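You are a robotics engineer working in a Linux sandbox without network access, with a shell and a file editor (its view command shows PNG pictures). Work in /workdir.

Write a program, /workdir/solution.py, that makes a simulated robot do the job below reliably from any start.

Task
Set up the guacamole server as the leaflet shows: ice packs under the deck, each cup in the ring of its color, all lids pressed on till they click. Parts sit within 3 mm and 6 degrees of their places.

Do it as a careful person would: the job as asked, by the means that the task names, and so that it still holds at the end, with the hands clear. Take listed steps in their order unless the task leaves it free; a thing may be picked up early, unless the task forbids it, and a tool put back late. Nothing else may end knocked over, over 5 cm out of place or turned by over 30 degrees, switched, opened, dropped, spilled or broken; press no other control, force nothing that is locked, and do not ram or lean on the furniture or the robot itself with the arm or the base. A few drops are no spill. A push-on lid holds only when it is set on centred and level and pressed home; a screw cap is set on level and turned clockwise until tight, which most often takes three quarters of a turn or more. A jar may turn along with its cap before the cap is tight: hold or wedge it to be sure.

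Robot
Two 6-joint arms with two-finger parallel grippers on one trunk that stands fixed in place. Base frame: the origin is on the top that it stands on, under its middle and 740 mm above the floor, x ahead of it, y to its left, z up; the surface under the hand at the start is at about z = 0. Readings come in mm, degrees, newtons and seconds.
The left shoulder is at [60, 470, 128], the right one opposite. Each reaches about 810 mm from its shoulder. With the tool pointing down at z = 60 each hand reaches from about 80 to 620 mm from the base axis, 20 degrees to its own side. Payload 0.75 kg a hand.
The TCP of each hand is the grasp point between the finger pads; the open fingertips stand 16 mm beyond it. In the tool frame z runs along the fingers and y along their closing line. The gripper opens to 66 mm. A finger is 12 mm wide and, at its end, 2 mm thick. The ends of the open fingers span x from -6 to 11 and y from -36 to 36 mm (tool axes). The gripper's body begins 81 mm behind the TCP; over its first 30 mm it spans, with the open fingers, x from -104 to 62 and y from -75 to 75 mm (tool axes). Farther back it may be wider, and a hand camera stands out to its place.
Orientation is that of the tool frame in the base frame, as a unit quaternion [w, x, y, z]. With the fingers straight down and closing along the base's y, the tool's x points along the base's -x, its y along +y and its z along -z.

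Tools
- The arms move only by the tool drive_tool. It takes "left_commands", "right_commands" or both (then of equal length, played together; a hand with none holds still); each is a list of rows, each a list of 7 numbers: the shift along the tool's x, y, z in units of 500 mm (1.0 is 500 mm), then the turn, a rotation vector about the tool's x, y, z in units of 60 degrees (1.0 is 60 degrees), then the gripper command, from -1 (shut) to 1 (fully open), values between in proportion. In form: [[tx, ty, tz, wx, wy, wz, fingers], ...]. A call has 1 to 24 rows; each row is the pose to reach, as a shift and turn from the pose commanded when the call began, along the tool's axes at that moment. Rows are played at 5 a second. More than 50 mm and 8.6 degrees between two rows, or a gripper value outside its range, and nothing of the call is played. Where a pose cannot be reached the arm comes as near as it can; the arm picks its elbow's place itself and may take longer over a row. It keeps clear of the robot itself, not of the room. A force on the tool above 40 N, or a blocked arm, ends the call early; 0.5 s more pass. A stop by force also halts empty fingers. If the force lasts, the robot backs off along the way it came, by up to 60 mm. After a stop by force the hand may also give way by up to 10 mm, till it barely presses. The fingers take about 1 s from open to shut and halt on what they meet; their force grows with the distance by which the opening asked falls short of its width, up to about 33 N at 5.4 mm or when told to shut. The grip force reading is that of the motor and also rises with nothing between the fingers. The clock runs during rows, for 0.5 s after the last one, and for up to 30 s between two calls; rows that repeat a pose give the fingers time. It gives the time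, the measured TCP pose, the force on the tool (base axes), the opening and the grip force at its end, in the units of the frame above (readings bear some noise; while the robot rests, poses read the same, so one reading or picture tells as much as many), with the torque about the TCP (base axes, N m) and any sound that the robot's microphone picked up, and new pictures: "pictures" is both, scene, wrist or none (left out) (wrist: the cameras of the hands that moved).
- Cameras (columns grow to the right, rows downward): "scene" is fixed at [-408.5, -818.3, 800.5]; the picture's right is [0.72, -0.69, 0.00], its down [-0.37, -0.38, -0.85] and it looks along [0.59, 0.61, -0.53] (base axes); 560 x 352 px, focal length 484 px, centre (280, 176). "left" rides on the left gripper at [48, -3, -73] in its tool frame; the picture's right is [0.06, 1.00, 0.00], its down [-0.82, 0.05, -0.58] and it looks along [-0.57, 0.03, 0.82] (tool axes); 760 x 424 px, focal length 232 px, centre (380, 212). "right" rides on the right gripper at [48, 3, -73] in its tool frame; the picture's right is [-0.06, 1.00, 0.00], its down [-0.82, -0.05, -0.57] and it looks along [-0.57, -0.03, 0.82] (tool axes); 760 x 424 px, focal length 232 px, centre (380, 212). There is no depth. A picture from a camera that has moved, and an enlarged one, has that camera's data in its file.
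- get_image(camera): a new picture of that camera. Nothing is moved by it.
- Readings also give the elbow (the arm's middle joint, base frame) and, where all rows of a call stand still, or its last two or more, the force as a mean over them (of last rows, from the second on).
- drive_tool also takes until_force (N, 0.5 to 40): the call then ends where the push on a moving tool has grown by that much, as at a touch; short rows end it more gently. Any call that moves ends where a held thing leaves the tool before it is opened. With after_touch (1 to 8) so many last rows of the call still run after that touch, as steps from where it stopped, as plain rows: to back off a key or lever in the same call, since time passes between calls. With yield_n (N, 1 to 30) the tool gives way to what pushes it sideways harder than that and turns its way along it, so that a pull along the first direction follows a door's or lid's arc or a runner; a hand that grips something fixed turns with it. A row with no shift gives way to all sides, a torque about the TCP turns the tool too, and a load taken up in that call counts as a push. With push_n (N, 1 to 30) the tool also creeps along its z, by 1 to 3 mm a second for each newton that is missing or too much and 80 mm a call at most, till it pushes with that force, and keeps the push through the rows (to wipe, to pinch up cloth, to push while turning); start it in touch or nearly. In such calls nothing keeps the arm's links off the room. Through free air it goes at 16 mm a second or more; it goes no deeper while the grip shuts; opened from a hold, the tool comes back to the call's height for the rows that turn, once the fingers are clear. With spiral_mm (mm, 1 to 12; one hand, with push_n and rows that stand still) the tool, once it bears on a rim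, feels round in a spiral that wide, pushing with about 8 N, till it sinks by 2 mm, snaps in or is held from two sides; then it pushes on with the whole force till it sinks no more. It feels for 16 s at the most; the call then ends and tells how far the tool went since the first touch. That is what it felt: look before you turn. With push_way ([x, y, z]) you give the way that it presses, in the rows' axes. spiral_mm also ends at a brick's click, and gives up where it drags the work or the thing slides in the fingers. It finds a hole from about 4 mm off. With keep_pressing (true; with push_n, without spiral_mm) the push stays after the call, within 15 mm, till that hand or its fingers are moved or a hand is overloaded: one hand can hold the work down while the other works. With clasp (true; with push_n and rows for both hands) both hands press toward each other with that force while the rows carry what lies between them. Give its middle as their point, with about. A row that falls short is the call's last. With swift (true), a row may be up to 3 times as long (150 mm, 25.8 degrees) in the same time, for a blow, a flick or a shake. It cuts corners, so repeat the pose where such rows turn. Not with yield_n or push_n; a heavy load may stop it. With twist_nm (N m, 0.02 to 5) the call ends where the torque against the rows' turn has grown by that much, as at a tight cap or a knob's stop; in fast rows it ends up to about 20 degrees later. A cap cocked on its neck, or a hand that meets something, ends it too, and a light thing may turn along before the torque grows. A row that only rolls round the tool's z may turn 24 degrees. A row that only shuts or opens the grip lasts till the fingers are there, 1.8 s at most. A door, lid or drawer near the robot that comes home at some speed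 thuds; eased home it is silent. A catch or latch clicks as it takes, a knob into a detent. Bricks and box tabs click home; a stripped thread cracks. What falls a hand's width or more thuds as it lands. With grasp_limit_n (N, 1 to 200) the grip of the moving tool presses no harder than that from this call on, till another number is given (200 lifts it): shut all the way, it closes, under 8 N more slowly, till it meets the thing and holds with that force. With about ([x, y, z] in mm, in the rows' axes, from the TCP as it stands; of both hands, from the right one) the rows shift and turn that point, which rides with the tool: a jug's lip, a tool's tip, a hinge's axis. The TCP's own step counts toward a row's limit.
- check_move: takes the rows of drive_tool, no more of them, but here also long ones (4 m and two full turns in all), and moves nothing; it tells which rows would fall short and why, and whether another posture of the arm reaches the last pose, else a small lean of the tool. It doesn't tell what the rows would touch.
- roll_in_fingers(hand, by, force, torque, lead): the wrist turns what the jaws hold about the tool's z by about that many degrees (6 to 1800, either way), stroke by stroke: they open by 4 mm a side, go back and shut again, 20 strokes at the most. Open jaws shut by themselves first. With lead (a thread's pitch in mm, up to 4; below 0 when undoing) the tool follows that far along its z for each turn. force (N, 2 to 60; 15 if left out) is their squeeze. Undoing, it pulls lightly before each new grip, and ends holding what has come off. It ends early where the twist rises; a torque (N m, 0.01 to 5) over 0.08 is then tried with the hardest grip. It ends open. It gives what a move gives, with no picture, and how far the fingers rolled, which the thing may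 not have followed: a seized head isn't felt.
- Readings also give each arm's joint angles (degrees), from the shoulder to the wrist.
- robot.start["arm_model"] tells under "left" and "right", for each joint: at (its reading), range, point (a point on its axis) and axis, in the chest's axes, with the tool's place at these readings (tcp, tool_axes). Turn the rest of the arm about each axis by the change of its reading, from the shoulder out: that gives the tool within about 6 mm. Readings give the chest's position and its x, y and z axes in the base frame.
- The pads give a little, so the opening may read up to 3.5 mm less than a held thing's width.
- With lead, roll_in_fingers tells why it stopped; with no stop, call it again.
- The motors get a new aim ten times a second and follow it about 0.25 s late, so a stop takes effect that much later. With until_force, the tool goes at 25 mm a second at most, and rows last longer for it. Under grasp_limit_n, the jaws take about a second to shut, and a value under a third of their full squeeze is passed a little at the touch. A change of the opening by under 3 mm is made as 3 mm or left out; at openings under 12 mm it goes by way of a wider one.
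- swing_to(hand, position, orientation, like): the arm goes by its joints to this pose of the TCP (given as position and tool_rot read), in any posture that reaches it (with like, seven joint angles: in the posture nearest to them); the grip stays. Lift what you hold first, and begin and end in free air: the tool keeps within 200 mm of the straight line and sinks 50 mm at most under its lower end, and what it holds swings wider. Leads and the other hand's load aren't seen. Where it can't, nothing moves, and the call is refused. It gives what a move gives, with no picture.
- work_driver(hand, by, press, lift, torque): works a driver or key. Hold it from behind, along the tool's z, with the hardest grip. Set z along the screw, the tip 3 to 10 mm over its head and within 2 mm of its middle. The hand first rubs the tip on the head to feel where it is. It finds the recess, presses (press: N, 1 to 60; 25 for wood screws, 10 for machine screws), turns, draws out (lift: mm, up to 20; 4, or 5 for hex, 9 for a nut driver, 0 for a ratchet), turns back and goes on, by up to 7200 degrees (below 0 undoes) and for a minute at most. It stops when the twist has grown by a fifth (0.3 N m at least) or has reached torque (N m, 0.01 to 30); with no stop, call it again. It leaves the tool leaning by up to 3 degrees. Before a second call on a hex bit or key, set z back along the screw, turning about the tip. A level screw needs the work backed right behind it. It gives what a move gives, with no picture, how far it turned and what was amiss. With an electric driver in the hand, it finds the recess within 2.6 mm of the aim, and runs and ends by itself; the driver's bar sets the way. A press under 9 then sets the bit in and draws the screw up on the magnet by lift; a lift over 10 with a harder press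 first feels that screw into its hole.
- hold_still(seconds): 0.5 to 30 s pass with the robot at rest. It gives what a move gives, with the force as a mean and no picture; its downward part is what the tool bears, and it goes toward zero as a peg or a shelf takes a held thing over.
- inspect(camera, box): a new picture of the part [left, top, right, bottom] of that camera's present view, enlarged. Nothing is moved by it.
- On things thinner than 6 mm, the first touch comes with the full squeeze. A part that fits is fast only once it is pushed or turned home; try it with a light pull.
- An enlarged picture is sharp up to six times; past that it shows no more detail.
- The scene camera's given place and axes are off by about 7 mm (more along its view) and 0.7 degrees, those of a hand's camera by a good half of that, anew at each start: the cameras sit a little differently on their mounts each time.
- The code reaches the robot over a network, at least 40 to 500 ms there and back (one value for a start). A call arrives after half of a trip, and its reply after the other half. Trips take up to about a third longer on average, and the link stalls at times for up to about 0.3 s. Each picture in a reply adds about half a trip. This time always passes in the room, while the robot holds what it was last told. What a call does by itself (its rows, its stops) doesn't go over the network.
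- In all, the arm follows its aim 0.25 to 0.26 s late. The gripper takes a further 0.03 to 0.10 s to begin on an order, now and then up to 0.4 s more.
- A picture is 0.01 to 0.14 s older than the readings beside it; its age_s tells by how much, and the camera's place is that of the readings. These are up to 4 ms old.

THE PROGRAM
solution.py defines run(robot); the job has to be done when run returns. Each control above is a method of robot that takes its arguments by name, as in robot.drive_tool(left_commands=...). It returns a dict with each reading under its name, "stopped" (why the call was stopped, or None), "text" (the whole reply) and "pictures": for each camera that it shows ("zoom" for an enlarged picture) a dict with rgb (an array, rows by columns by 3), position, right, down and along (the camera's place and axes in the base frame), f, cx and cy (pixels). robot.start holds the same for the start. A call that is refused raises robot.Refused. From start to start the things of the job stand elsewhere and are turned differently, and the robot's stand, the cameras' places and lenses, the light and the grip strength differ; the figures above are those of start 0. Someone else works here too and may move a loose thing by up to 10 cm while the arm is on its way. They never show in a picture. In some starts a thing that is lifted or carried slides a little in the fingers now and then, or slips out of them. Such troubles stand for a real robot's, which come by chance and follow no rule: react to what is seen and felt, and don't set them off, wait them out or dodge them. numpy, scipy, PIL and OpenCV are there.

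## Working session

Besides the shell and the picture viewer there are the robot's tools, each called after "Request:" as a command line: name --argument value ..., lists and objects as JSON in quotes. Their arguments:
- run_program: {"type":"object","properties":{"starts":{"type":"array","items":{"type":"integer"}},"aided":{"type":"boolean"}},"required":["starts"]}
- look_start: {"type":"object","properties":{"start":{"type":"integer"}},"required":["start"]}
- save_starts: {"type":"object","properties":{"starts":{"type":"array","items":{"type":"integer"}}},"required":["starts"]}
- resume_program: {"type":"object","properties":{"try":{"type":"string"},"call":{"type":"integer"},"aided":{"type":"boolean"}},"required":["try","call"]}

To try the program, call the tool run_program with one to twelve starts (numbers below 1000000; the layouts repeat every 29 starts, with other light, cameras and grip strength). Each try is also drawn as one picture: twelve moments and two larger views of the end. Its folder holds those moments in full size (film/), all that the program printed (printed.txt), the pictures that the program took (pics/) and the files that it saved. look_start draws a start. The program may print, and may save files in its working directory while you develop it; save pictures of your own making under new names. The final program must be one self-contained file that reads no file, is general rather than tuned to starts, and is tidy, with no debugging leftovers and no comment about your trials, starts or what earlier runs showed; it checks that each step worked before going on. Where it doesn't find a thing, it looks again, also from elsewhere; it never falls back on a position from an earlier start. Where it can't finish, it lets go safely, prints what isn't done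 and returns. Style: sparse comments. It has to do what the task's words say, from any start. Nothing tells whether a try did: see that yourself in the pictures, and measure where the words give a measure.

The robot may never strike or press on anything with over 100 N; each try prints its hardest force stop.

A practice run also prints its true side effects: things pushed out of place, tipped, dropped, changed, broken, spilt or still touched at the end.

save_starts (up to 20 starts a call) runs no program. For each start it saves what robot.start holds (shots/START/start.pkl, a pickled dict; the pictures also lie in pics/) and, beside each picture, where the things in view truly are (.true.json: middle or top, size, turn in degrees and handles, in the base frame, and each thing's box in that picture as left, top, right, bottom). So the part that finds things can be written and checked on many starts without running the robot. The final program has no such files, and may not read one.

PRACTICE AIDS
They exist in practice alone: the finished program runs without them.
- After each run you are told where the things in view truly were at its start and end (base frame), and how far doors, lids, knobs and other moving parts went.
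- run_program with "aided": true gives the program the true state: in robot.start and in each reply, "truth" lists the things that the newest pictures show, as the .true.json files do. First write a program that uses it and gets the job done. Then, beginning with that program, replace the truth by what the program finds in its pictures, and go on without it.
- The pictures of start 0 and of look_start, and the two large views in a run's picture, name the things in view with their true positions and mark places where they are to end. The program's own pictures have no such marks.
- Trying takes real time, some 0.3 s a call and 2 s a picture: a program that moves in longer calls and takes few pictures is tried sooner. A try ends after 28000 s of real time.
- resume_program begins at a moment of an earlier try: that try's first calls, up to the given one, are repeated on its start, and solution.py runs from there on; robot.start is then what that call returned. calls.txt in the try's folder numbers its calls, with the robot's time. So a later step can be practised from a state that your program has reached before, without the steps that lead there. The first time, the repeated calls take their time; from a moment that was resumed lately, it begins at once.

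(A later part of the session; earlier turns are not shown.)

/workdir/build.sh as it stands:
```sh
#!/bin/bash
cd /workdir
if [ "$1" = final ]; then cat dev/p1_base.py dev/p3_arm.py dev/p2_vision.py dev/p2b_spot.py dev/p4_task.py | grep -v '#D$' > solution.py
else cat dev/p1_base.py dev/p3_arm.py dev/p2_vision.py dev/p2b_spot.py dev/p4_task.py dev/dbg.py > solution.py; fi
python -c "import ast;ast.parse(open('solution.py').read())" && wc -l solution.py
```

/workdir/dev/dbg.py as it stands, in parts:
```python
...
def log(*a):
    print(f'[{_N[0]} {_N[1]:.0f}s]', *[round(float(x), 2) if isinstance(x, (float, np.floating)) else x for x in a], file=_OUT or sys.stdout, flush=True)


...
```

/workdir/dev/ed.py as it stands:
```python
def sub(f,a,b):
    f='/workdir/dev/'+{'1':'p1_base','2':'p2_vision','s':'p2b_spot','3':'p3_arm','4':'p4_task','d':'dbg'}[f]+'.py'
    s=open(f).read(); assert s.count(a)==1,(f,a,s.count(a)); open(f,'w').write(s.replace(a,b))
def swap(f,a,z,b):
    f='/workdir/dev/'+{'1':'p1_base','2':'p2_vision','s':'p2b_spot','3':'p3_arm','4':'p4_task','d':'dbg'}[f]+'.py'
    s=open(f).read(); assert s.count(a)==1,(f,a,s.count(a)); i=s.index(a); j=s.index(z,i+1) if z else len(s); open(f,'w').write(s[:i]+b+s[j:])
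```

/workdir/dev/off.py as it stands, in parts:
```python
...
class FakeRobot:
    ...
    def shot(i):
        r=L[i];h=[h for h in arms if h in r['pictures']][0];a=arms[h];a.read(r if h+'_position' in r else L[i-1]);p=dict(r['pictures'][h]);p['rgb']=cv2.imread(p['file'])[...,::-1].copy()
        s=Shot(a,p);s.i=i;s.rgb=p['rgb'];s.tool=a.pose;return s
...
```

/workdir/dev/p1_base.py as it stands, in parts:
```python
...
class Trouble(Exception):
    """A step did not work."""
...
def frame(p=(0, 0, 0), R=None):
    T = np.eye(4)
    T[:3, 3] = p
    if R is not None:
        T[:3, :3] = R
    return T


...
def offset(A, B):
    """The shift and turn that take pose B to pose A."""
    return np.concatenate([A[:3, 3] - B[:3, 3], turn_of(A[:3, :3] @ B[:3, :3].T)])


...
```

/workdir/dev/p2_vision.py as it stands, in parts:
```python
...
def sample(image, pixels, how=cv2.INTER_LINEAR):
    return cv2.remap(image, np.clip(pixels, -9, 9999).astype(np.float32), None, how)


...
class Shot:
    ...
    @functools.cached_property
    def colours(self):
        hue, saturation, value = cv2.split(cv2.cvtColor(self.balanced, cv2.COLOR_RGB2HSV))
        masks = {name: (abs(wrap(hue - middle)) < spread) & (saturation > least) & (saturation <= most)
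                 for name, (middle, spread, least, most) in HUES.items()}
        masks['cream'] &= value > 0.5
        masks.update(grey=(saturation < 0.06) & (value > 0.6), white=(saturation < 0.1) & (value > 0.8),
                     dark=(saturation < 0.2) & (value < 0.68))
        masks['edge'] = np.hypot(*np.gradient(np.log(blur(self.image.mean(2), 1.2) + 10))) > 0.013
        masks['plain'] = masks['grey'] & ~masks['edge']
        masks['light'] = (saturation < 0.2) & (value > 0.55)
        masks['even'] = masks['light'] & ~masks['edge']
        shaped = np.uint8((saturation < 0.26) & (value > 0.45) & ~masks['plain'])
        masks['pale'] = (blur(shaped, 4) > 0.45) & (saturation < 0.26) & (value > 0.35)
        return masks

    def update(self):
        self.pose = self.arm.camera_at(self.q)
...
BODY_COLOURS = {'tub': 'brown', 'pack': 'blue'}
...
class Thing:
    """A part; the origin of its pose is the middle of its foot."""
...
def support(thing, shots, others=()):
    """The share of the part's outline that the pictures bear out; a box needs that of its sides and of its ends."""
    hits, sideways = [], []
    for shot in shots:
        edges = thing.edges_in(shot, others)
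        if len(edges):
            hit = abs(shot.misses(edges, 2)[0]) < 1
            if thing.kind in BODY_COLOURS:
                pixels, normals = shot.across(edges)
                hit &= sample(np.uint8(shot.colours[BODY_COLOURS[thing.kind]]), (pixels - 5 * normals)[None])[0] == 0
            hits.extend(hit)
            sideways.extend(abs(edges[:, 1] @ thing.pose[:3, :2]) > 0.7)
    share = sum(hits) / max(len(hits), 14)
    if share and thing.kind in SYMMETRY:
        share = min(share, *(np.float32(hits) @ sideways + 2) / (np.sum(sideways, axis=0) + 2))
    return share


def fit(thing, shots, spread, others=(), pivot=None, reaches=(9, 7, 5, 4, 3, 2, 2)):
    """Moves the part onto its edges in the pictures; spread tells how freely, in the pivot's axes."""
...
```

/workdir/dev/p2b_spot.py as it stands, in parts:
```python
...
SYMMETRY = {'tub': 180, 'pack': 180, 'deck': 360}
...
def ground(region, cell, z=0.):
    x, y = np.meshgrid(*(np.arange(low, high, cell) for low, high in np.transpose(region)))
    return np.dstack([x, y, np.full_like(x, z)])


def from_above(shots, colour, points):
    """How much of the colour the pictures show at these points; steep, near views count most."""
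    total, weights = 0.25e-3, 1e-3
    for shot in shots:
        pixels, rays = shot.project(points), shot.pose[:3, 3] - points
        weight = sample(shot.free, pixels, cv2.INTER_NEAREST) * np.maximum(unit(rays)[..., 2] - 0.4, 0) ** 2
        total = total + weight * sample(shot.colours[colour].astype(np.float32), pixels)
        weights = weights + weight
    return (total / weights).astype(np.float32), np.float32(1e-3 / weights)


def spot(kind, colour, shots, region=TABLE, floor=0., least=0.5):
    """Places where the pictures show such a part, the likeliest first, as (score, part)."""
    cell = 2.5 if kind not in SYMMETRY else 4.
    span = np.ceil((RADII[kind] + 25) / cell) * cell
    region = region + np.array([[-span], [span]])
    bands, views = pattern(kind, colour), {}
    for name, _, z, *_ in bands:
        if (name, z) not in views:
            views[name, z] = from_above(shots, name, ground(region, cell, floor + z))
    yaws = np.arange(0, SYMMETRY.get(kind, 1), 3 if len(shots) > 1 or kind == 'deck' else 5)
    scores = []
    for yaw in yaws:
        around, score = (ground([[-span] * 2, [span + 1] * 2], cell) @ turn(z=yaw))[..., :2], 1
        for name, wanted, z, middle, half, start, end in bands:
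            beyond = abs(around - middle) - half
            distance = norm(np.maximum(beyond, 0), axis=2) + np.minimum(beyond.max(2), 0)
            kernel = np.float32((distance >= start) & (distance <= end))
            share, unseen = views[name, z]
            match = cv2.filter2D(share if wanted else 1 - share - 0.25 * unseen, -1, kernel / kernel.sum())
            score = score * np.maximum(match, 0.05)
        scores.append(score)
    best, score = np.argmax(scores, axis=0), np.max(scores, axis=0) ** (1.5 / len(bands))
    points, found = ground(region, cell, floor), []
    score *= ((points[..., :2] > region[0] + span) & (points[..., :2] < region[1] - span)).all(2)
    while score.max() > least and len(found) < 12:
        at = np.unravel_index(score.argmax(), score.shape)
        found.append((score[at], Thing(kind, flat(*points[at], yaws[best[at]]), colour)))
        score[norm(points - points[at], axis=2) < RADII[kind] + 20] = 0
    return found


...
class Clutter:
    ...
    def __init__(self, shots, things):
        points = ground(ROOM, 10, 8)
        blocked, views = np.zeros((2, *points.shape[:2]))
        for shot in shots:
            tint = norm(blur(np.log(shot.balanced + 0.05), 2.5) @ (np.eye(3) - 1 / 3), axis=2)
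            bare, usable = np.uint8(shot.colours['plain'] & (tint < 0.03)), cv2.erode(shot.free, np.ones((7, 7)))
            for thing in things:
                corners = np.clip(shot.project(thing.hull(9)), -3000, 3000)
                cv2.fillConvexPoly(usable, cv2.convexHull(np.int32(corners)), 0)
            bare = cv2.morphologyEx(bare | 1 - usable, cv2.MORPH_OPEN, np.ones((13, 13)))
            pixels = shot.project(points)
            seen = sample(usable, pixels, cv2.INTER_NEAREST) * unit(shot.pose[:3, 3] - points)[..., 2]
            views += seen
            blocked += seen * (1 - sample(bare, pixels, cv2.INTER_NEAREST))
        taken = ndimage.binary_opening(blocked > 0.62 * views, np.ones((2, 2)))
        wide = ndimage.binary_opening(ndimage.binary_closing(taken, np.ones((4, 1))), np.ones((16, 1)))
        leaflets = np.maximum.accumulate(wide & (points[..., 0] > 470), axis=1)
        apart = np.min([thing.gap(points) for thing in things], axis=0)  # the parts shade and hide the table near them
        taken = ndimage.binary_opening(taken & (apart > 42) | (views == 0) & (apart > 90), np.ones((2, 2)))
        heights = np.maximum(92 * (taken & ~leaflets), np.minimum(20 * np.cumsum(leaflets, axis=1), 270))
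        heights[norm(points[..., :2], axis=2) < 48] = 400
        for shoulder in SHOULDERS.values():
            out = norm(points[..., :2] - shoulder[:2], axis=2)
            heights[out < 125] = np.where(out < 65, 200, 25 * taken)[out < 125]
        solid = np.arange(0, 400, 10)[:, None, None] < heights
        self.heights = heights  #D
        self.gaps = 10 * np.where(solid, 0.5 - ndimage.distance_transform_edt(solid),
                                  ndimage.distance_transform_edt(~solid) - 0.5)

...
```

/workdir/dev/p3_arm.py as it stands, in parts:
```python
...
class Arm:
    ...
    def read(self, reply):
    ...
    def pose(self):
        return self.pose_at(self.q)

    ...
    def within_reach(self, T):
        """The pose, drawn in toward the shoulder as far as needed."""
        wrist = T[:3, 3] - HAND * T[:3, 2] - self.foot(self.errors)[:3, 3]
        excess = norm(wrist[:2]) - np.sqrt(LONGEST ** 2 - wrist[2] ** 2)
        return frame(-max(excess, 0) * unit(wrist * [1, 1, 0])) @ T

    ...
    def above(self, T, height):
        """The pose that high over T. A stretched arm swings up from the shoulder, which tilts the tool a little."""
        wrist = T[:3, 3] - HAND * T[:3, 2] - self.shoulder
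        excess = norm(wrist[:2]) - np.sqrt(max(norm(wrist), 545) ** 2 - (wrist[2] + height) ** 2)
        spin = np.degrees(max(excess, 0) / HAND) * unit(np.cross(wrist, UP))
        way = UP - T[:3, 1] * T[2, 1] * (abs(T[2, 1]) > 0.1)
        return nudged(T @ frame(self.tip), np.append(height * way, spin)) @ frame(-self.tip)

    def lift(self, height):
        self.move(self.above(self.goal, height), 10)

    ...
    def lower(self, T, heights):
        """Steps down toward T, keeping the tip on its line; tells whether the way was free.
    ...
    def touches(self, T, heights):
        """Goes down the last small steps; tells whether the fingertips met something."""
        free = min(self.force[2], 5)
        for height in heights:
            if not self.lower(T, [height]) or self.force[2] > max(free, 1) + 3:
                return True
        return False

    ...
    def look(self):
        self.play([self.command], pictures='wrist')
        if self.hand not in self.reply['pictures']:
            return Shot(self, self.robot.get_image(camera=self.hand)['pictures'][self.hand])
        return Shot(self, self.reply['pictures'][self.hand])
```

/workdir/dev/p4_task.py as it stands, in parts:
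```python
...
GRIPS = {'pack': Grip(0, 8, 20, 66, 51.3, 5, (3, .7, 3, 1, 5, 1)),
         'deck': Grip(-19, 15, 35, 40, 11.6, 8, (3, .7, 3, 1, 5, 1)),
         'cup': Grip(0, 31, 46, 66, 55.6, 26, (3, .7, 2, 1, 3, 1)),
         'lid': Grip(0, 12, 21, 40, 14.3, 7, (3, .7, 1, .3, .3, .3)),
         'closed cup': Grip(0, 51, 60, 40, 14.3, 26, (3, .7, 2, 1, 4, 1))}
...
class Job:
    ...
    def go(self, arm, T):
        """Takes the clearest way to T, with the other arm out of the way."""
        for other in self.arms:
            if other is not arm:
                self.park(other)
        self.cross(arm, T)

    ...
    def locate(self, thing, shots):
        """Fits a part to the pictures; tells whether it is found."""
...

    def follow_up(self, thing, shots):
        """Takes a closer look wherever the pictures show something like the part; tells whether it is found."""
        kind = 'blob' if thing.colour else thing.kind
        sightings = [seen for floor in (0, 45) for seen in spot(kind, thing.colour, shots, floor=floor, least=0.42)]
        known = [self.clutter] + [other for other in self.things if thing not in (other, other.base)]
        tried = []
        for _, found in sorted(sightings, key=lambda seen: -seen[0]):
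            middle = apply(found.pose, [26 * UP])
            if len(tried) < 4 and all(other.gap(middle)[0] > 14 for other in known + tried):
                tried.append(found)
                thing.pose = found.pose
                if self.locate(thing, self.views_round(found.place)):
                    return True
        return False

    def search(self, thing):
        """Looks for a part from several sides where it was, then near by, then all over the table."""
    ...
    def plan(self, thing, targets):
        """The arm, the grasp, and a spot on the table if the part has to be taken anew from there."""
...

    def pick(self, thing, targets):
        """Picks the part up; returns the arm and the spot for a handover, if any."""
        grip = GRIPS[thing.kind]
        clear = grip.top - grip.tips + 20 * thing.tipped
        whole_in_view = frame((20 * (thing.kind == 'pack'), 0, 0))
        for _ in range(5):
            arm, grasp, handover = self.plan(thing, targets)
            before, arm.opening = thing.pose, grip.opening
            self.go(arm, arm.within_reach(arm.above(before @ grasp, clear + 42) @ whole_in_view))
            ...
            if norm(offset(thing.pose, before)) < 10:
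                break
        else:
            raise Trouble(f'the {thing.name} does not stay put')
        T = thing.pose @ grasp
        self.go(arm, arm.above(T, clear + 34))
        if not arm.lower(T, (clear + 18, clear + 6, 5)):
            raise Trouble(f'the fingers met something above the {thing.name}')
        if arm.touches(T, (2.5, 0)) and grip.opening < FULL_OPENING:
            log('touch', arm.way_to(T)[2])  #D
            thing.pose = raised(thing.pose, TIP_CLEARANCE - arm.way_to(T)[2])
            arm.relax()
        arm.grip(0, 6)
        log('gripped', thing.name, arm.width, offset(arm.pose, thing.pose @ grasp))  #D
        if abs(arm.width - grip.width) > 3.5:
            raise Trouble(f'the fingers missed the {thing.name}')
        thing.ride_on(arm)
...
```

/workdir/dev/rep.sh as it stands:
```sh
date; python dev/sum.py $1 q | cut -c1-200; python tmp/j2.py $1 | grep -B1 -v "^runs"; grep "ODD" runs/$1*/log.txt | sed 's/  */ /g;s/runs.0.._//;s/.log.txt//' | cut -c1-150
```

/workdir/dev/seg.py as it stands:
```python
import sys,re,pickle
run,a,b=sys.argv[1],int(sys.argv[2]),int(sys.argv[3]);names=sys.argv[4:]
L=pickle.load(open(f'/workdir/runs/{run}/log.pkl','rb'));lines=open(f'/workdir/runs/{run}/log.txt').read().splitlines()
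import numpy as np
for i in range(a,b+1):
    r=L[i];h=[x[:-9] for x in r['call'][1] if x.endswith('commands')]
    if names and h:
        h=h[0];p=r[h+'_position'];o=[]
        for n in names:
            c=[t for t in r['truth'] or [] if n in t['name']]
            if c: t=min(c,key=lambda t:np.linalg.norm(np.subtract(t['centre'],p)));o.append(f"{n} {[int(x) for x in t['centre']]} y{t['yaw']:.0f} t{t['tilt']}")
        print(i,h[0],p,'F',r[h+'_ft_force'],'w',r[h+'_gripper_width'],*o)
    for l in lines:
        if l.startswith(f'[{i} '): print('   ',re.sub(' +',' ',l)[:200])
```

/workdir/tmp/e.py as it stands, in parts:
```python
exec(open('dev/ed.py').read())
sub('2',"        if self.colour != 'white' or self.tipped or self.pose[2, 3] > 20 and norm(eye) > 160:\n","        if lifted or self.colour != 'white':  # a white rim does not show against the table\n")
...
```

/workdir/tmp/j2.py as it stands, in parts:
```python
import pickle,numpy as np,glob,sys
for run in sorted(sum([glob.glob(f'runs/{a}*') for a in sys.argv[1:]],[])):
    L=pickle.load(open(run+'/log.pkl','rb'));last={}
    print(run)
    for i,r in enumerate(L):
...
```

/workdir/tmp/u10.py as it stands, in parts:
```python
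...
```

```bash
cd /workdir && python - <<'E'
exec(open('dev/ed.py').read())
sub('2','    def colours(self):','    def packed_masks(self):')
sub('2','''        return masks

''','''        return {name: np.packbits(mask, axis=1) for name, mask in masks.items()}

    def mask(self, name):
        return np.unpackbits(self.packed_masks[name], axis=1, count=self.free.shape[1])

''')
sub('2','sample(np.uint8(shot.colours[BODY_COLOURS[thing.kind]]), ','sample(shot.mask(BODY_COLOURS[thing.kind]), ')
sub('s','sample(shot.colours[colour].astype(np.float32), pixels)','sample(np.float32(shot.mask(colour)), pixels)')
sub('s',"np.uint8(shot.colours['plain'] & (tint < 0.03))","shot.mask('plain') & (tint < 0.03)")
sub('s','''    yaws = np.arange(0, SYMMETRY.get(kind, 1), 3 if len(shots) > 1 or kind == 'deck' else 5)
    scores = []
    for yaw in yaws:
''','''    best, yaws = 0, 0
    for yaw in range(0, SYMMETRY.get(kind, 1), 3 if len(shots) > 1 or kind == 'deck' else 5):
''')
sub('s','''        scores.append(score)
    best, score = np.argmax(scores, axis=0), np.max(scores, axis=0) ** (1.5 / len(bands))
    points, found = ground(region, cell, floor), []
''','''        best, yaws = np.maximum(score, best), np.where(score > best, yaw, yaws)
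    score, points, found = best ** (1.5 / len(bands)), ground(region, cell, floor), []
''')
sub('s','yaws[best[at]]','yaws[at]')
E
python tmp/u10.py; ./build.sh; mkdir -p tmp/dead; for s in 63 64 65 66 68; do mv runs/044_start$s tmp/dead/; done; bash dev/rep.sh 044
```

```text
import 79 MB 0.2 s
load 115 MB 0.5 s
shots 225 MB 0.9 s
rough 258 MB 17.8 s
collect 277 MB 26.3 s
fine 277 MB 28.8 s
clutter 290 MB 29.6 s
[array([ 0.07,  0.34, -0.25,  0.93, -0.26,  0.15, -2.5 ,  1.72,  1.09,  0.08, -0.22,  0.18, -0.08]), array([-0.92,  0.51, -0.43,  4.17, -0.68,  1.26,  2.52, -1.72,  1.85,  0.05, -0.33, -0.06, -0.03])] [0.88, 0.92, 0.98, 1.0, 0.89, 0.94, 0.89, 0.9, 0.92, 0.93, 0.62, 0.86, 0.89, 0.74]
1562 solution.py
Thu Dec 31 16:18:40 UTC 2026
== 044_start67 The server is set up. | packs [(0, 0, 0, 0), (2, 1, 0, 0)] snaps 5 downs [2, 2, 5, 5] relays 1 maxF 32 [494 1047s] cpu 97.08
  MOVED 448 959 cup lid 447 [109.0, -286.0, 11.0] -> [147.0, -323.0, 11.0] 0
== 044_start69 Trying again: the fingers met something above the pack
The server is set up. | packs [(0, 2, 0, 0), (0, 1, 0, 0)] snaps 5 downs [2, 1, 5, 5] relays 2 maxF 26 [490 1049s] cpu 99.49
  MOVED 85 220 ice pack 84 [426.0, 361.0, 10.0] -> [401.0, 294.0, 10.0] 0
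== 044_start70 Trying again: the left hand was stopped: stopped in row 6 (left hand): the held thing left the tool; the commanded pose is now the measured one
The se | packs [(-2, -1, 0, 0), (1, 0, 0, 0)] snaps 5 downs [2, 1, 5, 5] relays 1 maxF 23 [488 984s] cpu 96.14
== 044_start71 The server is set up. | packs [(-1, -1, 0, 0), (1, -1, 0, 0)] snaps 5 downs [2, 1, 5, 5] relays 0 maxF 29 [440 792s] cpu 91.48
  MOVED 395 717 cup lid 394 [627.0, -344.0, 11.0] -> [582.0, -323.0, 11.0] 0
  MOVED 396 718 cup lid 395 [582.0, -323.0, 11.0] -> [570.0, -317.0, 11.0] 0
== 044_start73 The server is set up. | packs [(0, 0, 0, 0), (-1, -1, 0, 0)] snaps 5 downs [2, 1, 5, 5] relays 0 maxF 23 [448 807s] cpu 94.81
== 044_start74 The server is set up. | packs [(1, 0, 0, 0), (1, 0, 0, 0)] snaps 5 downs [2, 1, 5, 5] relays 0 maxF 21 [436 888s] cpu 96.49
  MOVED 81 205 cup deck 80 [210.0, 273.0, 18.0] -> [253.0, 210.0, 18.0] 0
== 044_start75 The server is set up. | packs [(1, 1, 0, 0), (-1, 1, 0, 0)] snaps 5 downs [2, 1, 5, 5] relays 0 maxF 22 [432 950s] cpu 91.8
start67:[105 257s] SITS pack 0.95 1.88 0.23 ODD
start67:[125 299s] rub [-1.5 0.09 -3.2 ] [-0.6 3.6 8.6] ODD
start67:[133 311s] ODD search base tub 1
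start70:[72 186s] ODD search base tub 0
start70:[91 232s] rub [-1.07 0.24 -3.01] [ 1.5 -1.4 13.7] ODD
start73:[77 172s] rub [-0.57 1.63 -2.98] [ 3.5 -20.9 3. ] ODD
start73:[109 229s] rub [ 0.27 -0.14 -3.01] [ 8.2 -20.6 1.7] ODD
```

```bash
cd /workdir && grep -n "TROUBLE" runs/044_start69/log.txt runs/044_start70/log.txt | cut -c1-140; python dev/seg.py 044_start69 57 110 | grep -v route | cut -c1-150 | head -50; python dev/seg.py 044_start70 57 72 | grep -v "miss" | cut -c1-150
```

```text
runs/044_start69/log.txt:64:[86 222s] TROUBLE the fingers met something above the pack
runs/044_start70/log.txt:239:[256 552s] TROUBLE the left hand was stopped: stopped in row 6 (left hand): the held thing left the tool; the c
    [57 159s] survey err [1. 2.1 1.5 1.9 2.6 1.6 1.7 1.4 1.3 2.3 1.8 0.5 0.4 0.1]
    [57 159s] survey [('tub', [304.0, 97.0], 0.67), ('deck', [250.0, 391.0], 0.9), ('pack', [422.0, 365.0], 0.95), ('pack', [477.0, 213.0], 0.87), ('l
    [57 159s] [ 0.06 -0.36 0.47 0.71 1.24 2.23 1.46 2.28 0.98 0.11 -0.06 0.14 -0.01]
    [57 159s] [ 0.43 -0.01 -0.3 0.02 -0.62 -2.88 -1.44 -2.24 4.05 -0.2 0.18 -0.06 0.04]
    [57 159s] plan pack [476.64 212.76] direct 24.77 best 24.77 left 10.0 False
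    [59 168s] locate pack 1.0 [-0.1 0.2 -0. -0.1 0. 0.1] err [ 0.6 2. -0. ] tilt 0 0.1
    [61 171s] miss 30 [ 0.14 1.49 -1.02 0.16 -0.1 -0.07] [ 2.1 -1.8 4.2]
    [62 173s] miss 18 [ 0.31 0.66 -0.25 0.08 -0.03 0.12] [ 1.5 -1.5 4.1]
    [63 175s] miss 5 [ 0.28 0.54 0.12 0.08 -0.04 0.14] [ 2.9 -1.5 4.2]
    [64 176s] miss 2.5 [ 0.29 -0.66 -0.38 0.08 -0.04 0.15] [ 3.1 -2. 2.8]
    [65 178s] miss 0 [ 0.06 -0.96 -0.58 0.07 0.17 -0.32] [ 2.1 -2. 3.8]
    [66 180s] gripped pack 51.4 [ 0.03 1.58 -0.88 0.25 -0.18 0.48]
    [67 182s] TRUE in hand pack [-2.6 0.1 13.7] tilt 1 [479.0, 208.0, 40.0] w 51.4
    [68 183s] in hand pack 1.0 [-1.1 -0.1 0.1 0.2 -0. 0.5] err [-0.1 0.6 0.2] tilt 1 0.7
    [70 189s] in hand pack 0.97 [ 0.5 0. -0.4 -0.3 -0.3 0. ] err [-0.5 1.9 0.1] tilt 0 0.3
    [70 189s] locate tub 1.0 [ 0. -0.5 0. -0. -0. 0.1] err [0.1 0.6 0. ] tilt 0 0.0
    [71 192s] miss 24 [ 0.66 0.73 0.24 -0.15 -0.1 0.25] [ 0.8 -2.2 2.9]
    [72 193s] miss 16 [-0.16 0.57 0.43 -0.03 -0. 0.26] [ 1.8 -2.8 2.6]
    [73 194s] miss 10 [ 0.16 -0.34 0.02 -0.05 -0. 0.04] [ 2. -2.9 2.5]
    [75 197s] down pack [ 0.3 0. 0.3 0.1 -0.3 -0.4] F [ 2.1 -5.4 13.3]
    [75 197s] rub [-0.48 -0.08 -0.3 ] [ 2.1 -5.4 13.3] 
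    [78 203s] 
    [80 208s] locate tub 1.0 [-0.6 0.1 0.6 -0.1 -0. -0.1] err [-0.5 1.1 0.6] tilt 0 0.1
    [80 208s] sits pack 1.0 [ 1.4 0.2 -1. 0.6 -1. -0.5] err [-0.9 1.5 -0.3] tilt 0 1.1
    [80 208s] SITS pack 1.0 1.46 0.31 
    [80 208s] plan pack [422.09 365.05] direct 6.49 best 6.49 left 10.0 False
    [82 213s] locate pack 1.0 [ 0.2 0.2 -0.1 -0.1 -0. 0.1] err [ 0.4 1.7 -0.1] tilt 0 0.1
    [84 217s] miss 30 [-0.44 0.72 -1.23 0.02 0.19 0.07] [ 2.9 -1.5 4.7]
    [85 220s] miss 18 [ 0.04 0.42 -0.97 0.02 0.19 0.09] [ 1.7 -0.6 4.8]
    [86 222s] miss 5 [-0.43 0.92 -8.07 0.1 0.4 0.53] [-0.9 -0.2 22.2]
    [86 222s] TROUBLE the fingers met something above the pack
    [95 243s] locate pack 0.01 [-0.2 3.2 -0. 0. -0. -0. ] err [24.3 71.9 -0.1] tilt 0 0.1
    [95 243s] locate pack 0.0 [0. 0. 0. 0. 0. 0.] err [24.4 68.7 -0.1] tilt 0 0.1
    [95 243s] locate2 pack 1.0 [-24.1 -67.5 -0. 0.1 0. 0.3] err [-0.1 1.4 -0.1] tilt 0 0.0
    [95 243s] plan pack [398.21 297.73] direct 6.24 best 6.24 left 10.0 False
    [98 253s] locate pack 1.0 [-0.3 0. 0.1 -0.1 -0. -0.1] err [-0.5 1.4 -0. ] tilt 0 0.1
    [100 257s] miss 30 [-1.08 0.12 -1.59 0.25 0.22 -0.06] [ 2. -1.5 4.1]
    [101 260s] miss 18 [-0.69 0.11 -1.14 0.25 0.24 -0.2 ] [ 2. -1.5 4.3]
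    [102 262s] miss 5 [ 0.49 -0.52 0.96 0.05 -0.36 -0.06] [-1. 1.1 2.4]
    [103 263s] miss 2.5 [-0.47 -0.64 -0.65 -0.05 -0.11 -0.12] [ 0.3 -0.1 4.8]
    [104 264s] miss 0 [-0.66 -0.12 -0.45 0.04 -0.23 0.28] [ 1.5 -1.2 3.4]
    [105 267s] gripped pack 51.4 [ 0.29 -0.17 -0.34 -0.05 0.39 -0.27]
    [106 269s] TRUE in hand pack [-1. -0. 14.3] tilt 0 [399.0, 294.0, 41.0] w 51.4
    [107 270s] in hand pack 1.0 [-1. -0. 0.2 0.3 0.1 -0.1] err [0.2 0.8 0.1] tilt 0 1.0
    [109 276s] in hand pack 1.0 [ 0.6 0.2 -0.4 -0.5 -0.3 -0.1] err [-0.2 1.3 0.3] tilt 1 0.3
    [109 276s] locate tub 1.0 [ 0.3 -0.3 0. -0. 0. 0. ] err [-0.2 0.8 0.6] tilt 0 0.1
    [110 279s] miss 24 [-0.26 -0.72 1.1 -0.07 -0.1 -0.09] [ 2.4 -3.3 2.6]
    [57 150s] survey err [0.7 1. 0.9 1.8 1.2 1. 1.5 0.7 2. 1.5 1.1 0.3 1.4 0.9]
    [57 150s] survey [('tub', [333.0, 259.0], 0.73), ('deck', [272.0, 539.0], 0.76), ('pack', [483.0, 425.0], 0.88), ('pack', [612.0, 597.0], 0.7), ('
    [57 150s] [-1. -0.29 -0.21 1.94 -3.75 0.12 -0.67 -0.73 1.12 -0. 0.4 0.02 0.07]
    [57 150s] [ 0.74 0.33 0.18 -3.51 -2.25 0.26 0.78 0.67 3.44 -0.15 -0.24 -0.08 0.07]
    [57 150s] plan pack [483.07 425.37] direct 8.92 best 8.92 left 10.0 False
    [57 150s] route left 2.62 [488.98 409.99 82.1 ] [410.82 334.58 126.05] 
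    [60 162s] locate pack 1.0 [ 0.1 -1.1 -0.1 -0. -0. -0. ] err [ 0.3 -0.2 -0.1] tilt 0 0.0
    [60 162s] route left 0.0 [482.02 427.29 70.49] [485.5 418.64 76.29] 
    [67 175s] gripped pack 51.5 [-0.02 -0.05 -0.97 -0.16 -0.13 0.25]
    [68 177s] TRUE in hand pack [ 0.9 0.4 13.4] tilt 1 [469.0, 427.0, 42.0] w 51.5
    [69 178s] in hand pack 1.0 [-1. -0.1 0.5 -0.1 0.1 0.4] err [ 0.3 1. -0.8] tilt 1 0.4
    [69 178s] route left 2.62 [333.89 203.91 67.32] [407.95 315.6 105. ] 
    [72 186s] in hand pack 1.0 [ 0.8 0. -0.4 0. -0.6 0. ] err [-1.1 -0.5 0.3] tilt 0 0.7
    [72 186s] locate tub 0.17 [ 1.1 0.3 -0.8 -0.2 0. -0.3] err [ 0.8 1.1 -0.8] tilt 0 0.2
    [72 186s] ODD search base tub 0
    [72 186s] route left 2.62 [300. 470. 258.] [316.95 336.95 162.66] 
```

```bash
cd /workdir && python - <<'E'
exec(open('dev/ed.py').read())
swap('4','''    def pick(self, thing, targets):''','''        if arm.touches(T''','''    def approach(self, thing, targets):
        """Brings open fingers to just above the part, following it if it is moved; returns the plan."""
        grip = GRIPS[thing.kind]
        clear = grip.top - grip.tips + 20 * thing.tipped
        whole_in_view = frame((20 * (thing.kind == 'pack'), 0, 0))
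        for attempt in range(6):
            arm, grasp, handover = self.plan(thing, targets)
            before, arm.opening = thing.pose, grip.opening
            self.go(arm, arm.within_reach(arm.above(before @ grasp, clear + 42) @ whole_in_view))
            if not self.locate(thing, [arm.look()]):
                self.search(thing)
            if norm(offset(thing.pose, before)) < 10:
                T, arm.opening = thing.pose @ grasp, grip.opening
                self.go(arm, arm.above(T, clear + 34))
                if not arm.lower(T, (clear + 18, clear + 6)):
                    raise Trouble(f'the fingers met something above the {thing.name}')
                if attempt > 2 or self.still_there(thing, arm.look()):
                    return arm, grasp, handover
                arm.lift(30)
        raise Trouble(f'the {thing.name} does not stay put')

    def pick(self, thing, targets):
        """Picks the part up; returns the arm and the spot for a handover, if any."""
        arm, grasp, handover = self.approach(thing, targets)
        grip, T = GRIPS[thing.kind], thing.pose @ grasp
        if not arm.lower(T, [5]):
            raise Trouble(f'the fingers came down on the {thing.name}')
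''')
sub('4','''    def follow_up(self''','''    def still_there(self, thing, shot):
        seen = Thing(thing.kind, thing.pose, thing.colour)
        others = [other for other in self.things if other is not thing]
        share = fit(seen, [shot], (5, 5, 1, .3, .3, 3), others, frame(thing.pose[:3, 3]))
        log('  still', thing.name, share, offset(seen.pose, thing.pose), 'ODD' * int(share < 0.55))  #D
        return share > 0.35 and norm(seen.place - thing.place) < 5

    def follow_up(self''')
E
./build.sh; python dev/seg.py 044_start70 250 290 | grep -v "miss\|route" | cut -c1-190
```

```text
1577 solution.py
    [255 550s] gripped yellow cup 55.4 [-0.29 -0.29 -1.51 0.03 0.16 -0.38]
    [256 552s] TRUE in hand yellow cup [ 2.7 1.2 61.8] tilt 0 [457.0, 154.0, 23.0] w 0.0
    [256 552s] stopped left stopped in row 6 (left hand): the held thing left the tool; the commanded pose is now the measured one
    [256 552s] TROUBLE the left hand was stopped: stopped in row 6 (left hand): the held thing left the tool; the commanded pose is now the measured one
    [267 577s] locate yellow cup 0.52 [-0.7 0.9 -2.3 0. 0. 0. ] err [-0.4 -0.6 -2.3] tilt 0 0.0
    [267 577s] locate yellow cup 0.78 [ 1.8 -1. -4.5 -3.3 -4.3 -0. ] err [ 0.4 -1.2 -4.6] tilt 0 5.4
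    [267 577s] locate deck 0.64 [ 0.2 -0.5 -1.2 0.1 0.1 -0.2] err [-0.2 -0.6 -1.1] tilt 0 0.1
    [267 577s] plan yellow cup [470.72 149.04] direct 7.46 best 7.46 left 10.0 False
    [269 583s] locate yellow cup 0.43 [-0.3 -0.9 -0.1 -0. 0. -2.2] err [ 0.1 -2. -4.8] tilt 0 5.4
    [269 583s] locate2 yellow cup 0.92 [-2.8 2.1 4.3 3.2 4.4 2.9] err [-0.6 -0.5 -0.2] tilt 0 0.1
    [276 596s] gripped yellow cup 55.8 [-0.19 0.75 -1.08 0.28 -0.1 -0.08]
    [277 599s] TRUE in hand yellow cup [-0.9 1.1 23.1] tilt 2 [451.0, 159.0, 71.0] w 55.8
    [278 600s] in hand yellow cup 0.89 [ 2.1 0.1 -0.8 -0.2 1.8 -0. ] err [-1.1 0.4 0.9] tilt 2 0.4
    [280 605s] in hand yellow cup 0.57 [ 2.1 0.4 -0.9 -0.2 2.3 -0. ] err [-1.4 2.2 1.8] tilt 2 2.6
    [280 605s] locate deck 0.79 [ 0.1 1.2 0.7 -0.1 -0.1 0.3] err [-0.1 0.6 -0.4] tilt 0 0.1
    [286 616s] down yellow cup [-0.1 -0.8 1.8 -0.3 -0.2 0.1] F [-3. 1.6 14.2]
    [286 616s] rub [-0.08 1.08 -1.74] [-3. 1.6 14.2] 
    [289 622s] 
```

Request:
run_program --starts '[63,64,65,66,68,69]' --aided true

```text
start 63: the program ran to its end; ended at 754 s after 455 calls; force stops 0; side effects: none; picture: runs/045_start63/film.png
truly, at the start (base frame, mm): ice tub middle [313.0, -19.0, 25.0], turned -91.0 degrees; ice pack middle [433.0, 256.0, 10.0], turned -119.0 degrees; ice pack middle [464.0, 116.0, 10.0], turned 7.0 degrees; cup deck middle [169.0, 265.0, 18.0], turned -157.0 degrees; green cup middle [85.0, -196.0, 23.0], turned -126.0 degrees; red cup middle [148.0, -333.0, 23.0], turned -53.0 degrees; purple cup middle [475.0, -417.0, 23.0], turned -163.0 degrees; yellow cup middle [340.0, -221.0, 23.0], turned -18.0 degrees; white cup middle [424.0, -306.0, 23.0], turned 101.0 degrees; cup lid middle [129.0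, -67.0, 11.0], turned -161.0 degrees; cup lid middle [263.0, -335.0, 11.0], turned -118.0 degrees; cup lid middle [455.0, -196.0, 11.0], turned -117.0 degrees; cup lid middle [514.0, -303.0, 11.0], turned 11.0 degrees; cup lid middle [447.0, -44.0, 11.0], turned -90.0 degrees; guacamole server leaflet middle [633.0, -21.0, 133.0], turned -91.0 degrees; tall glass middle [427.0, -498.0, 45.0], turned -90.0 degrees
truly, at the end (base frame, mm): ice tub middle [313.0, -19.0, 25.0], turned -91.0 degrees; cup deck middle [313.0, -18.0, 61.0], turned -91.0 degrees; green cup middle [360.0, -19.0, 51.0], turned -106.0 degrees; red cup middle [360.0, 54.0, 51.0], turned 81.0 degrees; purple cup middle [359.0, -90.0, 51.0], turned -135.0 degrees; yellow cup middle [281.0, 53.0, 51.0], turned 12.0 degrees; white cup middle [280.0, -90.0, 51.0], turned 145.0 degrees; cup lid middle [360.0, 54.0, 78.0], turned -146.0 degrees; cup lid middle [280.0, -90.0, 78.0], turned -89.0 degrees; cup lid middle [360.0, -19.0, 78.0], turned -106.0 degrees; cup lid middle [359.0, -90.0, 78.0], turned 70.0 degrees; cup lid middle [281.0, 53.0, 78.0], turned -46.0 degrees; pit collar middle [342.0, -493.0, 12.0], turned -90.0 degrees; tall glass middle [342.0, -580.0, 45.0], turned -90.0 degrees; pit collar middle [254.0, -493.0, 12.0], turned -90.0 degrees; tall glass middle [427.0, -498.0, 45.0], turned -90.0 degrees
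The server is set up.

start 64: the program ran to its end; ended at 754 s after 462 calls; force stops 0; side effects: none; picture: runs/045_start64/film.png
truly, at the start (base frame, mm): ice tub middle [307.0, -20.0, 25.0], turned -90.0 degrees; ice pack middle [511.0, 305.0, 10.0], turned -62.0 degrees; ice pack middle [443.0, 139.0, 10.0], turned 2.0 degrees; cup deck middle [168.0, 268.0, 18.0], turned -127.0 degrees; green cup middle [149.0, 56.0, 23.0], turned 17.0 degrees; red cup middle [342.0, -391.0, 23.0], turned -175.0 degrees; purple cup middle [154.0, -252.0, 23.0], turned -69.0 degrees; yellow cup middle [51.0, -182.0, 23.0], turned 145.0 degrees; white cup middle [299.0, -280.0, 23.0], turned -150.0 degrees; cup lid middle [467.0, -105.0, 11.0], turned -111.0 degrees; cup lid middle [136.0, -57.0, 11.0], turned 96.0 degrees; cup lid middle [175.0, -366.0, 11.0], turned -118.0 degrees; cup lid middle [430.0, -411.0, 11.0], turned -170.0 degrees; cup lid middle [450.0, -272.0, 11.0], turned -53.0 degrees; tall glass middle [427.0, -498.0, 45.0], turned -90.0 degrees; pit collar middle [342.0, -493.0, 12.0], turned -90.0 degrees
truly, at the end (base frame, mm): ice tub middle [307.0, -20.0, 25.0], turned -90.0 degrees; cup deck middle [307.0, -19.0, 61.0], turned -90.0 degrees; green cup middle [353.0, -19.0, 51.0], turned 3.0 degrees; red cup middle [353.0, 53.0, 51.0], turned -9.0 degrees; purple cup middle [353.0, -92.0, 51.0], turned -23.0 degrees; yellow cup middle [275.0, 54.0, 51.0], turned 98.0 degrees; white cup middle [274.0, -92.0, 51.0], turned -135.0 degrees; cup lid middle [353.0, 53.0, 78.0], turned -95.0 degrees; cup lid middle [275.0, 54.0, 78.0], turned 95.0 degrees; cup lid middle [353.0, -92.0, 78.0], turned -102.0 degrees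; cup lid middle [274.0, -92.0, 78.0], turned -169.0 degrees; cup lid middle [353.0, -19.0, 78.0], turned -22.0 degrees; pit collar middle [254.0, -493.0, 12.0], turned -90.0 degrees; tall glass middle [342.0, -580.0, 45.0], turned -90.0 degrees; pit collar middle [342.0, -493.0, 12.0], turned -90.0 degrees; tall glass middle [427.0, -498.0, 45.0], turned -90.0 degrees
The server is set up.

start 65: the program ran to its end; ended at 840 s after 444 calls; force stops 0; side effects: none; picture: runs/045_start65/film.png
truly, at the start (base frame, mm): ice tub middle [301.0, -16.0, 25.0], turned -90.0 degrees; ice pack middle [406.0, 262.0, 10.0], turned -72.0 degrees; ice pack middle [469.0, 38.0, 10.0], turned 4.0 degrees; cup deck middle [198.0, 269.0, 18.0], turned 74.0 degrees; green cup middle [302.0, -183.0, 23.0], turned -6.0 degrees; red cup middle [332.0, -412.0, 23.0], turned 69.0 degrees; purple cup middle [559.0, -287.0, 23.0], turned -15.0 degrees; yellow cup middle [424.0, -192.0, 23.0], turned -25.0 degrees; white cup middle [291.0, -302.0, 23.0], turned -86.0 degrees; cup lid middle [68.0, -147.0, 11.0], turned 81.0 degrees; cup lid middle [132.0, 49.0, 11.0], turned 57.0 degrees; cup lid middle [198.0, -364.0, 11.0], turned 26.0 degrees; cup lid middle [542.0, -393.0, 11.0], turned -28.0 degrees; cup lid middle [444.0, -83.0, 11.0], turned -90.0 degrees; tall glass middle [427.0, -498.0, 45.0], turned -90.0 degrees; guacamole server leaflet middle [631.0, 17.0, 133.0], turned -89.0 degrees
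truly, at the end (base frame, mm): ice tub middle [301.0, -14.0, 25.0], turned -90.0 degrees; cup deck middle [300.0, -15.0, 61.0], turned -90.0 degrees; green cup middle [346.0, -15.0, 51.0], turned -6.0 degrees; red cup middle [346.0, 58.0, 51.0], turned -127.0 degrees; purple cup middle [346.0, -87.0, 51.0], turned 15.0 degrees; yellow cup middle [267.0, 58.0, 51.0], turned 7.0 degrees; white cup middle [267.0, -86.0, 51.0], turned -73.0 degrees; cup lid middle [346.0, -15.0, 78.0], turned 50.0 degrees; cup lid middle [267.0, 58.0, 78.0], turned 11.0 degrees; cup lid middle [346.0, -87.0, 78.0], turned 41.0 degrees; cup lid middle [267.0, -86.0, 78.0], turned 17.0 degrees; cup lid middle [346.0, 58.0, 78.0], turned -120.0 degrees; pit collar middle [254.0, -493.0, 12.0], turned -90.0 degrees; pit collar middle [342.0, -493.0, 12.0], turned -90.0 degrees; tall glass middle [342.0, -580.0, 45.0], turned -90.0 degrees; tall glass middle [427.0, -498.0, 45.0], turned -90.0 degrees
The server is set up.

start 66: the program ran to its end; ended at 1110 s after 522 calls; force stops 0; side effects: none; picture: runs/045_start66/film.png
truly, at the start (base frame, mm): ice tub middle [320.0, 179.0, 25.0], turned -91.0 degrees; ice pack middle [576.0, 466.0, 10.0], turned 162.0 degrees; ice pack middle [431.0, 381.0, 10.0], turned 14.0 degrees; cup deck middle [262.0, 462.0, 18.0], turned 84.0 degrees; green cup middle [366.0, 2.0, 23.0], turned -99.0 degrees; red cup middle [58.0, -111.0, 23.0], turned -52.0 degrees; purple cup middle [478.0, -35.0, 23.0], turned -55.0 degrees; yellow cup middle [476.0, 63.0, 23.0], turned 33.0 degrees; white cup middle [379.0, -199.0, 23.0], turned 76.0 degrees; cup lid middle [277.0, 3.0, 11.0], turned -78.0 degrees; cup lid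 middle [126.0, 145.0, 11.0], turned -34.0 degrees; cup lid middle [129.0, -255.0, 11.0], turned 71.0 degrees; cup lid middle [511.0, -191.0, 11.0], turned 167.0 degrees; cup lid middle [256.0, -130.0, 11.0], turned 47.0 degrees; tall glass middle [427.0, -298.0, 45.0], turned -90.0 degrees; pit collar middle [342.0, -293.0, 12.0], turned -90.0 degrees
truly, at the end (base frame, mm): ice tub middle [320.0, 179.0, 25.0], turned -92.0 degrees; cup deck middle [320.0, 179.0, 61.0], turned -92.0 degrees; green cup middle [366.0, 177.0, 51.0], turned -83.0 degrees; red cup middle [369.0, 249.0, 51.0], turned -12.0 degrees; purple cup middle [364.0, 106.0, 51.0], turned -82.0 degrees; yellow cup middle [290.0, 251.0, 51.0], turned 27.0 degrees; white cup middle [285.0, 108.0, 51.0], turned -116.0 degrees; cup lid middle [369.0, 249.0, 78.0], turned -53.0 degrees; cup lid middle [290.0, 251.0, 78.0], turned -10.0 degrees; cup lid middle [364.0, 106.0, 78.0], turned -126.0 degrees; cup lid middle [285.0, 108.0, 78.0], turned -149.0 degrees; cup lid middle [366.0, 177.0, 78.0], turned 76.0 degrees; tall glass middle [342.0, -380.0, 45.0], turned -90.0 degrees; sprouting rack middle [317.0, -570.0, 41.0], turned -90.0 degrees; pit collar middle [254.0, -380.0, 12.0], turned -90.0 degrees; tall glass middle [427.0, -380.0, 45.0], turned -90.0 degrees
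Trying again: the left hand was stopped: stopped in row 6 (left hand): the held thing left the tool; the commanded pose is now the measured one
Trying again: the left hand was stopped: stopped in row 9 (left hand): the held thing left the tool; the commanded pose is now the measured one
The server is set up.

start 68: the program ran to its end; ended at 1031 s after 500 calls; force stops 0; side effects: none; picture: runs/045_start68/film.png
truly, at the start (base frame, mm): ice tub middle [210.0, 57.0, 25.0], turned -88.0 degrees; ice pack middle [547.0, 449.0, 10.0], turned -47.0 degrees; ice pack middle [455.0, 246.0, 10.0], turned 13.0 degrees; cup deck middle [305.0, 483.0, 18.0], turned 56.0 degrees; green cup middle [359.0, -88.0, 23.0], turned -64.0 degrees; red cup middle [113.0, -169.0, 23.0], turned 131.0 degrees; purple cup middle [342.0, -176.0, 23.0], turned -103.0 degrees; yellow cup middle [473.0, -73.0, 23.0], turned 24.0 degrees; white cup middle [557.0, -230.0, 23.0], turned 179.0 degrees; cup lid middle [73.0, -283.0, 11.0], turned -135.0 degrees; cup lid middle [216.0, -133.0, 11.0], turned -95.0 degrees; cup lid middle [283.0, -290.0, 11.0], turned 134.0 degrees; cup lid middle [452.0, -188.0, 11.0], turned -79.0 degrees; cup lid middle [389.0, 93.0, 11.0], turned -94.0 degrees; guacamole server leaflet middle [633.0, 80.0, 133.0], turned -90.0 degrees; pit collar middle [254.0, -393.0, 12.0], turned -90.0 degrees
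truly, at the end (base frame, mm): ice tub middle [210.0, 57.0, 25.0], turned -88.0 degrees; cup deck middle [211.0, 57.0, 61.0], turned -88.0 degrees; green cup middle [257.0, 59.0, 51.0], turned -47.0 degrees; red cup middle [254.0, 130.0, 51.0], turned 135.0 degrees; purple cup middle [259.0, -12.0, 51.0], turned -117.0 degrees; yellow cup middle [175.0, 129.0, 51.0], turned 45.0 degrees; white cup middle [179.0, -16.0, 51.0], turned -148.0 degrees; cup lid middle [179.0, -16.0, 78.0], turned -148.0 degrees; cup lid middle [175.0, 129.0, 78.0], turned -78.0 degrees; cup lid middle [259.0, -12.0, 78.0], turned 150.0 degrees; cup lid middle [257.0, 59.0, 78.0], turned -47.0 degrees; cup lid middle [254.0, 130.0, 78.0], turned -107.0 degrees; tall glass middle [342.0, -480.0, 45.0], turned -90.0 degrees; pit collar middle [254.0, -480.0, 12.0], turned -90.0 degrees; tall glass middle [427.0, -480.0, 45.0], turned -90.0 degrees; pit collar middle [254.0, -393.0, 12.0], turned -90.0 degrees
Trying again: the left hand was stopped: stopped in row 6 (left hand): the held thing left the tool; the commanded pose is now the measured one
The server is set up.

start 69: the program ran to its end; ended at 956 s after 494 calls; force stops 0; side effects: none; picture: runs/045_start69/film.png
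truly, at the start (base frame, mm): ice tub middle [306.0, 94.0, 25.0], turned -96.0 degrees; ice pack middle [426.0, 361.0, 10.0], turned 3.0 degrees; ice pack middle [479.0, 208.0, 10.0], turned -1.0 degrees; cup deck middle [255.0, 388.0, 18.0], turned -115.0 degrees; green cup middle [331.0, -102.0, 23.0], turned -82.0 degrees; red cup middle [335.0, -274.0, 23.0], turned -89.0 degrees; purple cup middle [559.0, -240.0, 23.0], turned 143.0 degrees; yellow cup middle [444.0, -143.0, 23.0], turned 145.0 degrees; white cup middle [302.0, -187.0, 23.0], turned -79.0 degrees; cup lid middle [133.0, 78.0, 11.0], turned 7.0 degrees; cup lid middle [465.0, 68.0, 11.0], turned -66.0 degrees; guacamole server leaflet middle [633.0, 80.0, 133.0], turned -90.0 degrees; pit collar middle [342.0, -393.0, 12.0], turned -90.0 degrees; tall glass middle [427.0, -398.0, 45.0], turned -90.0 degrees; pit collar middle [254.0, -393.0, 12.0], turned -90.0 degrees; tall glass middle [342.0, -480.0, 45.0], turned -90.0 degrees
truly, at the end (base frame, mm): ice tub middle [306.0, 94.0, 25.0], turned -96.0 degrees; cup deck middle [306.0, 94.0, 61.0], turned -96.0 degrees; green cup middle [352.0, 89.0, 51.0], turned -86.0 degrees; red cup middle [359.0, 162.0, 51.0], turned -34.0 degrees; purple cup middle [344.0, 18.0, 51.0], turned 153.0 degrees; yellow cup middle [280.0, 170.0, 51.0], turned -173.0 degrees; white cup middle [266.0, 26.0, 51.0], turned -84.0 degrees; cup lid middle [280.0, 170.0, 78.0], turned 61.0 degrees; cup lid middle [352.0, 89.0, 78.0], turned -88.0 degrees; cup lid middle [266.0, 26.0, 78.0], turned -109.0 degrees; cup lid middle [344.0, 18.0, 78.0], turned -156.0 degrees; cup lid middle [359.0, 162.0, 78.0], turned -72.0 degrees; tall glass middle [342.0, -480.0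, 45.0], turned -90.0 degrees; pit collar middle [254.0, -480.0, 12.0], turned -90.0 degrees; tall glass middle [427.0, -480.0, 45.0], turned -90.0 degrees; pit collar middle [254.0, -393.0, 12.0], turned -90.0 degrees
The server is set up.
```

```bash
cd /workdir && bash dev/rep.sh 045; cat > tmp/u11.py <<'E'
import glob,re,sys,numpy as np,collections
D=collections.defaultdict(list)
for f in glob.glob(f'runs/{sys.argv[1]}*/log.txt'):
    for m in re.finditer(r'still (\D+) ([\d.]+) \[([^\]]*)\]',open(f).read()): D[m[1]].append((float(m[2]),np.hypot(*np.array(m[3].split(),float)[:2])))
for k,v in D.items(): v=np.array(v);print(k,len(v),np.sort(v[:,0])[:4],np.sort(v[:,1])[-4:].round(1))
E
python tmp/u11.py 045
```

```text
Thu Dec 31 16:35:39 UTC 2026
== 045_start63 The server is set up. | packs [(0, 1, 0, 0), (-1, 1, 0, 0)] snaps 5 downs [2, 1, 5, 5] relays 0 maxF 21 [455 754s] cpu 41.58
  MOVED 213 400 white cup 212 [424.0, -306.0, 23.0] -> [409.0, -367.0, 23.0] 0
== 045_start64 The server is set up. | packs [(-1, -1, 0, 0), (0, -1, 0, 0)] snaps 5 downs [2, 1, 5, 5] relays 0 maxF 25 [462 754s] cpu 42.87
  MOVED 134 270 purple cup 133 [154.0, -252.0, 23.0] -> [204.0, -246.0, 23.0] 0
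  MOVED 135 270 purple cup 134 [204.0, -246.0, 23.0] -> [236.0, -242.0, 23.0] 0
== 045_start65 The server is set up. | packs [(1, 0, 0, 0), (-1, 1, 0, 0)] snaps 6 downs [2, 1, 5, 5] relays 0 maxF 22 [444 840s] cpu 41.35
== 045_start66 Trying again: the left hand was stopped: stopped in row 6 (left hand): the held thing left the tool; the commanded pose is now the measured one
Trying | packs [(0, 1, 0, 0), (0, -1, 0, 0)] snaps 5 downs [2, 1, 5, 5] relays 0 maxF 27 [522 1110s] cpu 44.05
  MOVED 130 333 ice pack 129 [574.0, 466.0, 40.0] -> [503.0, 409.0, 10.0] 0
== 045_start68 Trying again: the left hand was stopped: stopped in row 6 (left hand): the held thing left the tool; the commanded pose is now the measured one
The se | packs [(0, -1, 0, 0), (0, 1, 0, 0)] snaps 5 downs [2, 1, 6, 5] relays 0 maxF 31 [500 1031s] cpu 43.06
== 045_start69 The server is set up. | packs [(0, 1, 0, 0), (0, 0, 0, 0)] snaps 5 downs [2, 1, 5, 5] relays 2 maxF 26 [494 955s] cpu 48.91
runs/045_start65
   82 [('ice tub', [(0.0), (2.0), (0.0)])] left 32.5 [4.1, -10.1, -3.1] 61.0
runs/045_start66
   113 [('ice tub', [(0.0), (2.0), (0.0)])] left 28.9 [0.7, -1.6, -3.4] 61.3
   456 [('ice tub', [(0.0), (-2.0), (0.0)]), ('green cup', -87.0, -83.0), ('red cup', -8.0, -12.0), ('purple cup', -55.0, -81.0), ('yellow cup', 33.0, 27.0)] right 89.8 [7.3, 18.4, 1.8] 24.3
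start63:[215 403s] still white cup 0.14 [-1.52 -0.86 -0.7 0. 0.01 -0. ] ODD
start64:[77 171s] rub [ 0.46 -1.07 -1.27] [ 7.4 -23.4 0.8] ODD
start65:[77 190s] rub [ 0.78 0.03 -2.68] [-6.8 19.9 4.5] ODD
start65:[327 644s] early snap ODD
start66:[93 246s] ODD search base tub 0
start66:[212 503s] rub [-0.5 0.62 -2.6 ] [-1.8 1.9 13.9] ODD
start66:[235 546s] route left 34.05 [369.6 255.3 131.57] [250.93 14.13 155. ] ODD
start68:[253 563s] rub [-0.16 -0.54 -2.23] [ 0. 0.1 10.5] ODD
start68:[261 574s] ODD search base deck 1
start68:[462 961s] still lid 0.55 [ 0.3 -0.77 0.15 0.02 -0.04 0. ] ODD
start69:[107 254s] SITS pack 0.97 1.26 0.28 ODD
pack 15 [0.93 1.   1.   1.  ] [0.6 0.7 0.7 0.7]
deck 6 [0.98 0.99 0.99 1.  ] [0.2 0.2 0.2 0.7]
purple cup 6 [0.86 0.89 0.9  0.93] [0.2 0.2 0.5 0.5]
red cup 7 [0.95 0.96 0.96 0.98] [0.4 0.4 0.5 0.6]
green cup 6 [0.91 0.97 0.98 0.99] [0.3 0.4 0.4 0.5]
white cup 7 [0.14 0.75 0.78 0.8 ] [0.7 0.8 0.8 1.7]
yellow cup 7 [0.7  0.84 0.88 0.88] [0.3 0.5 0.5 0.6]
lid 30 [0.55 0.68 0.68 0.69] [0.9 1.1 1.1 1.2]
```

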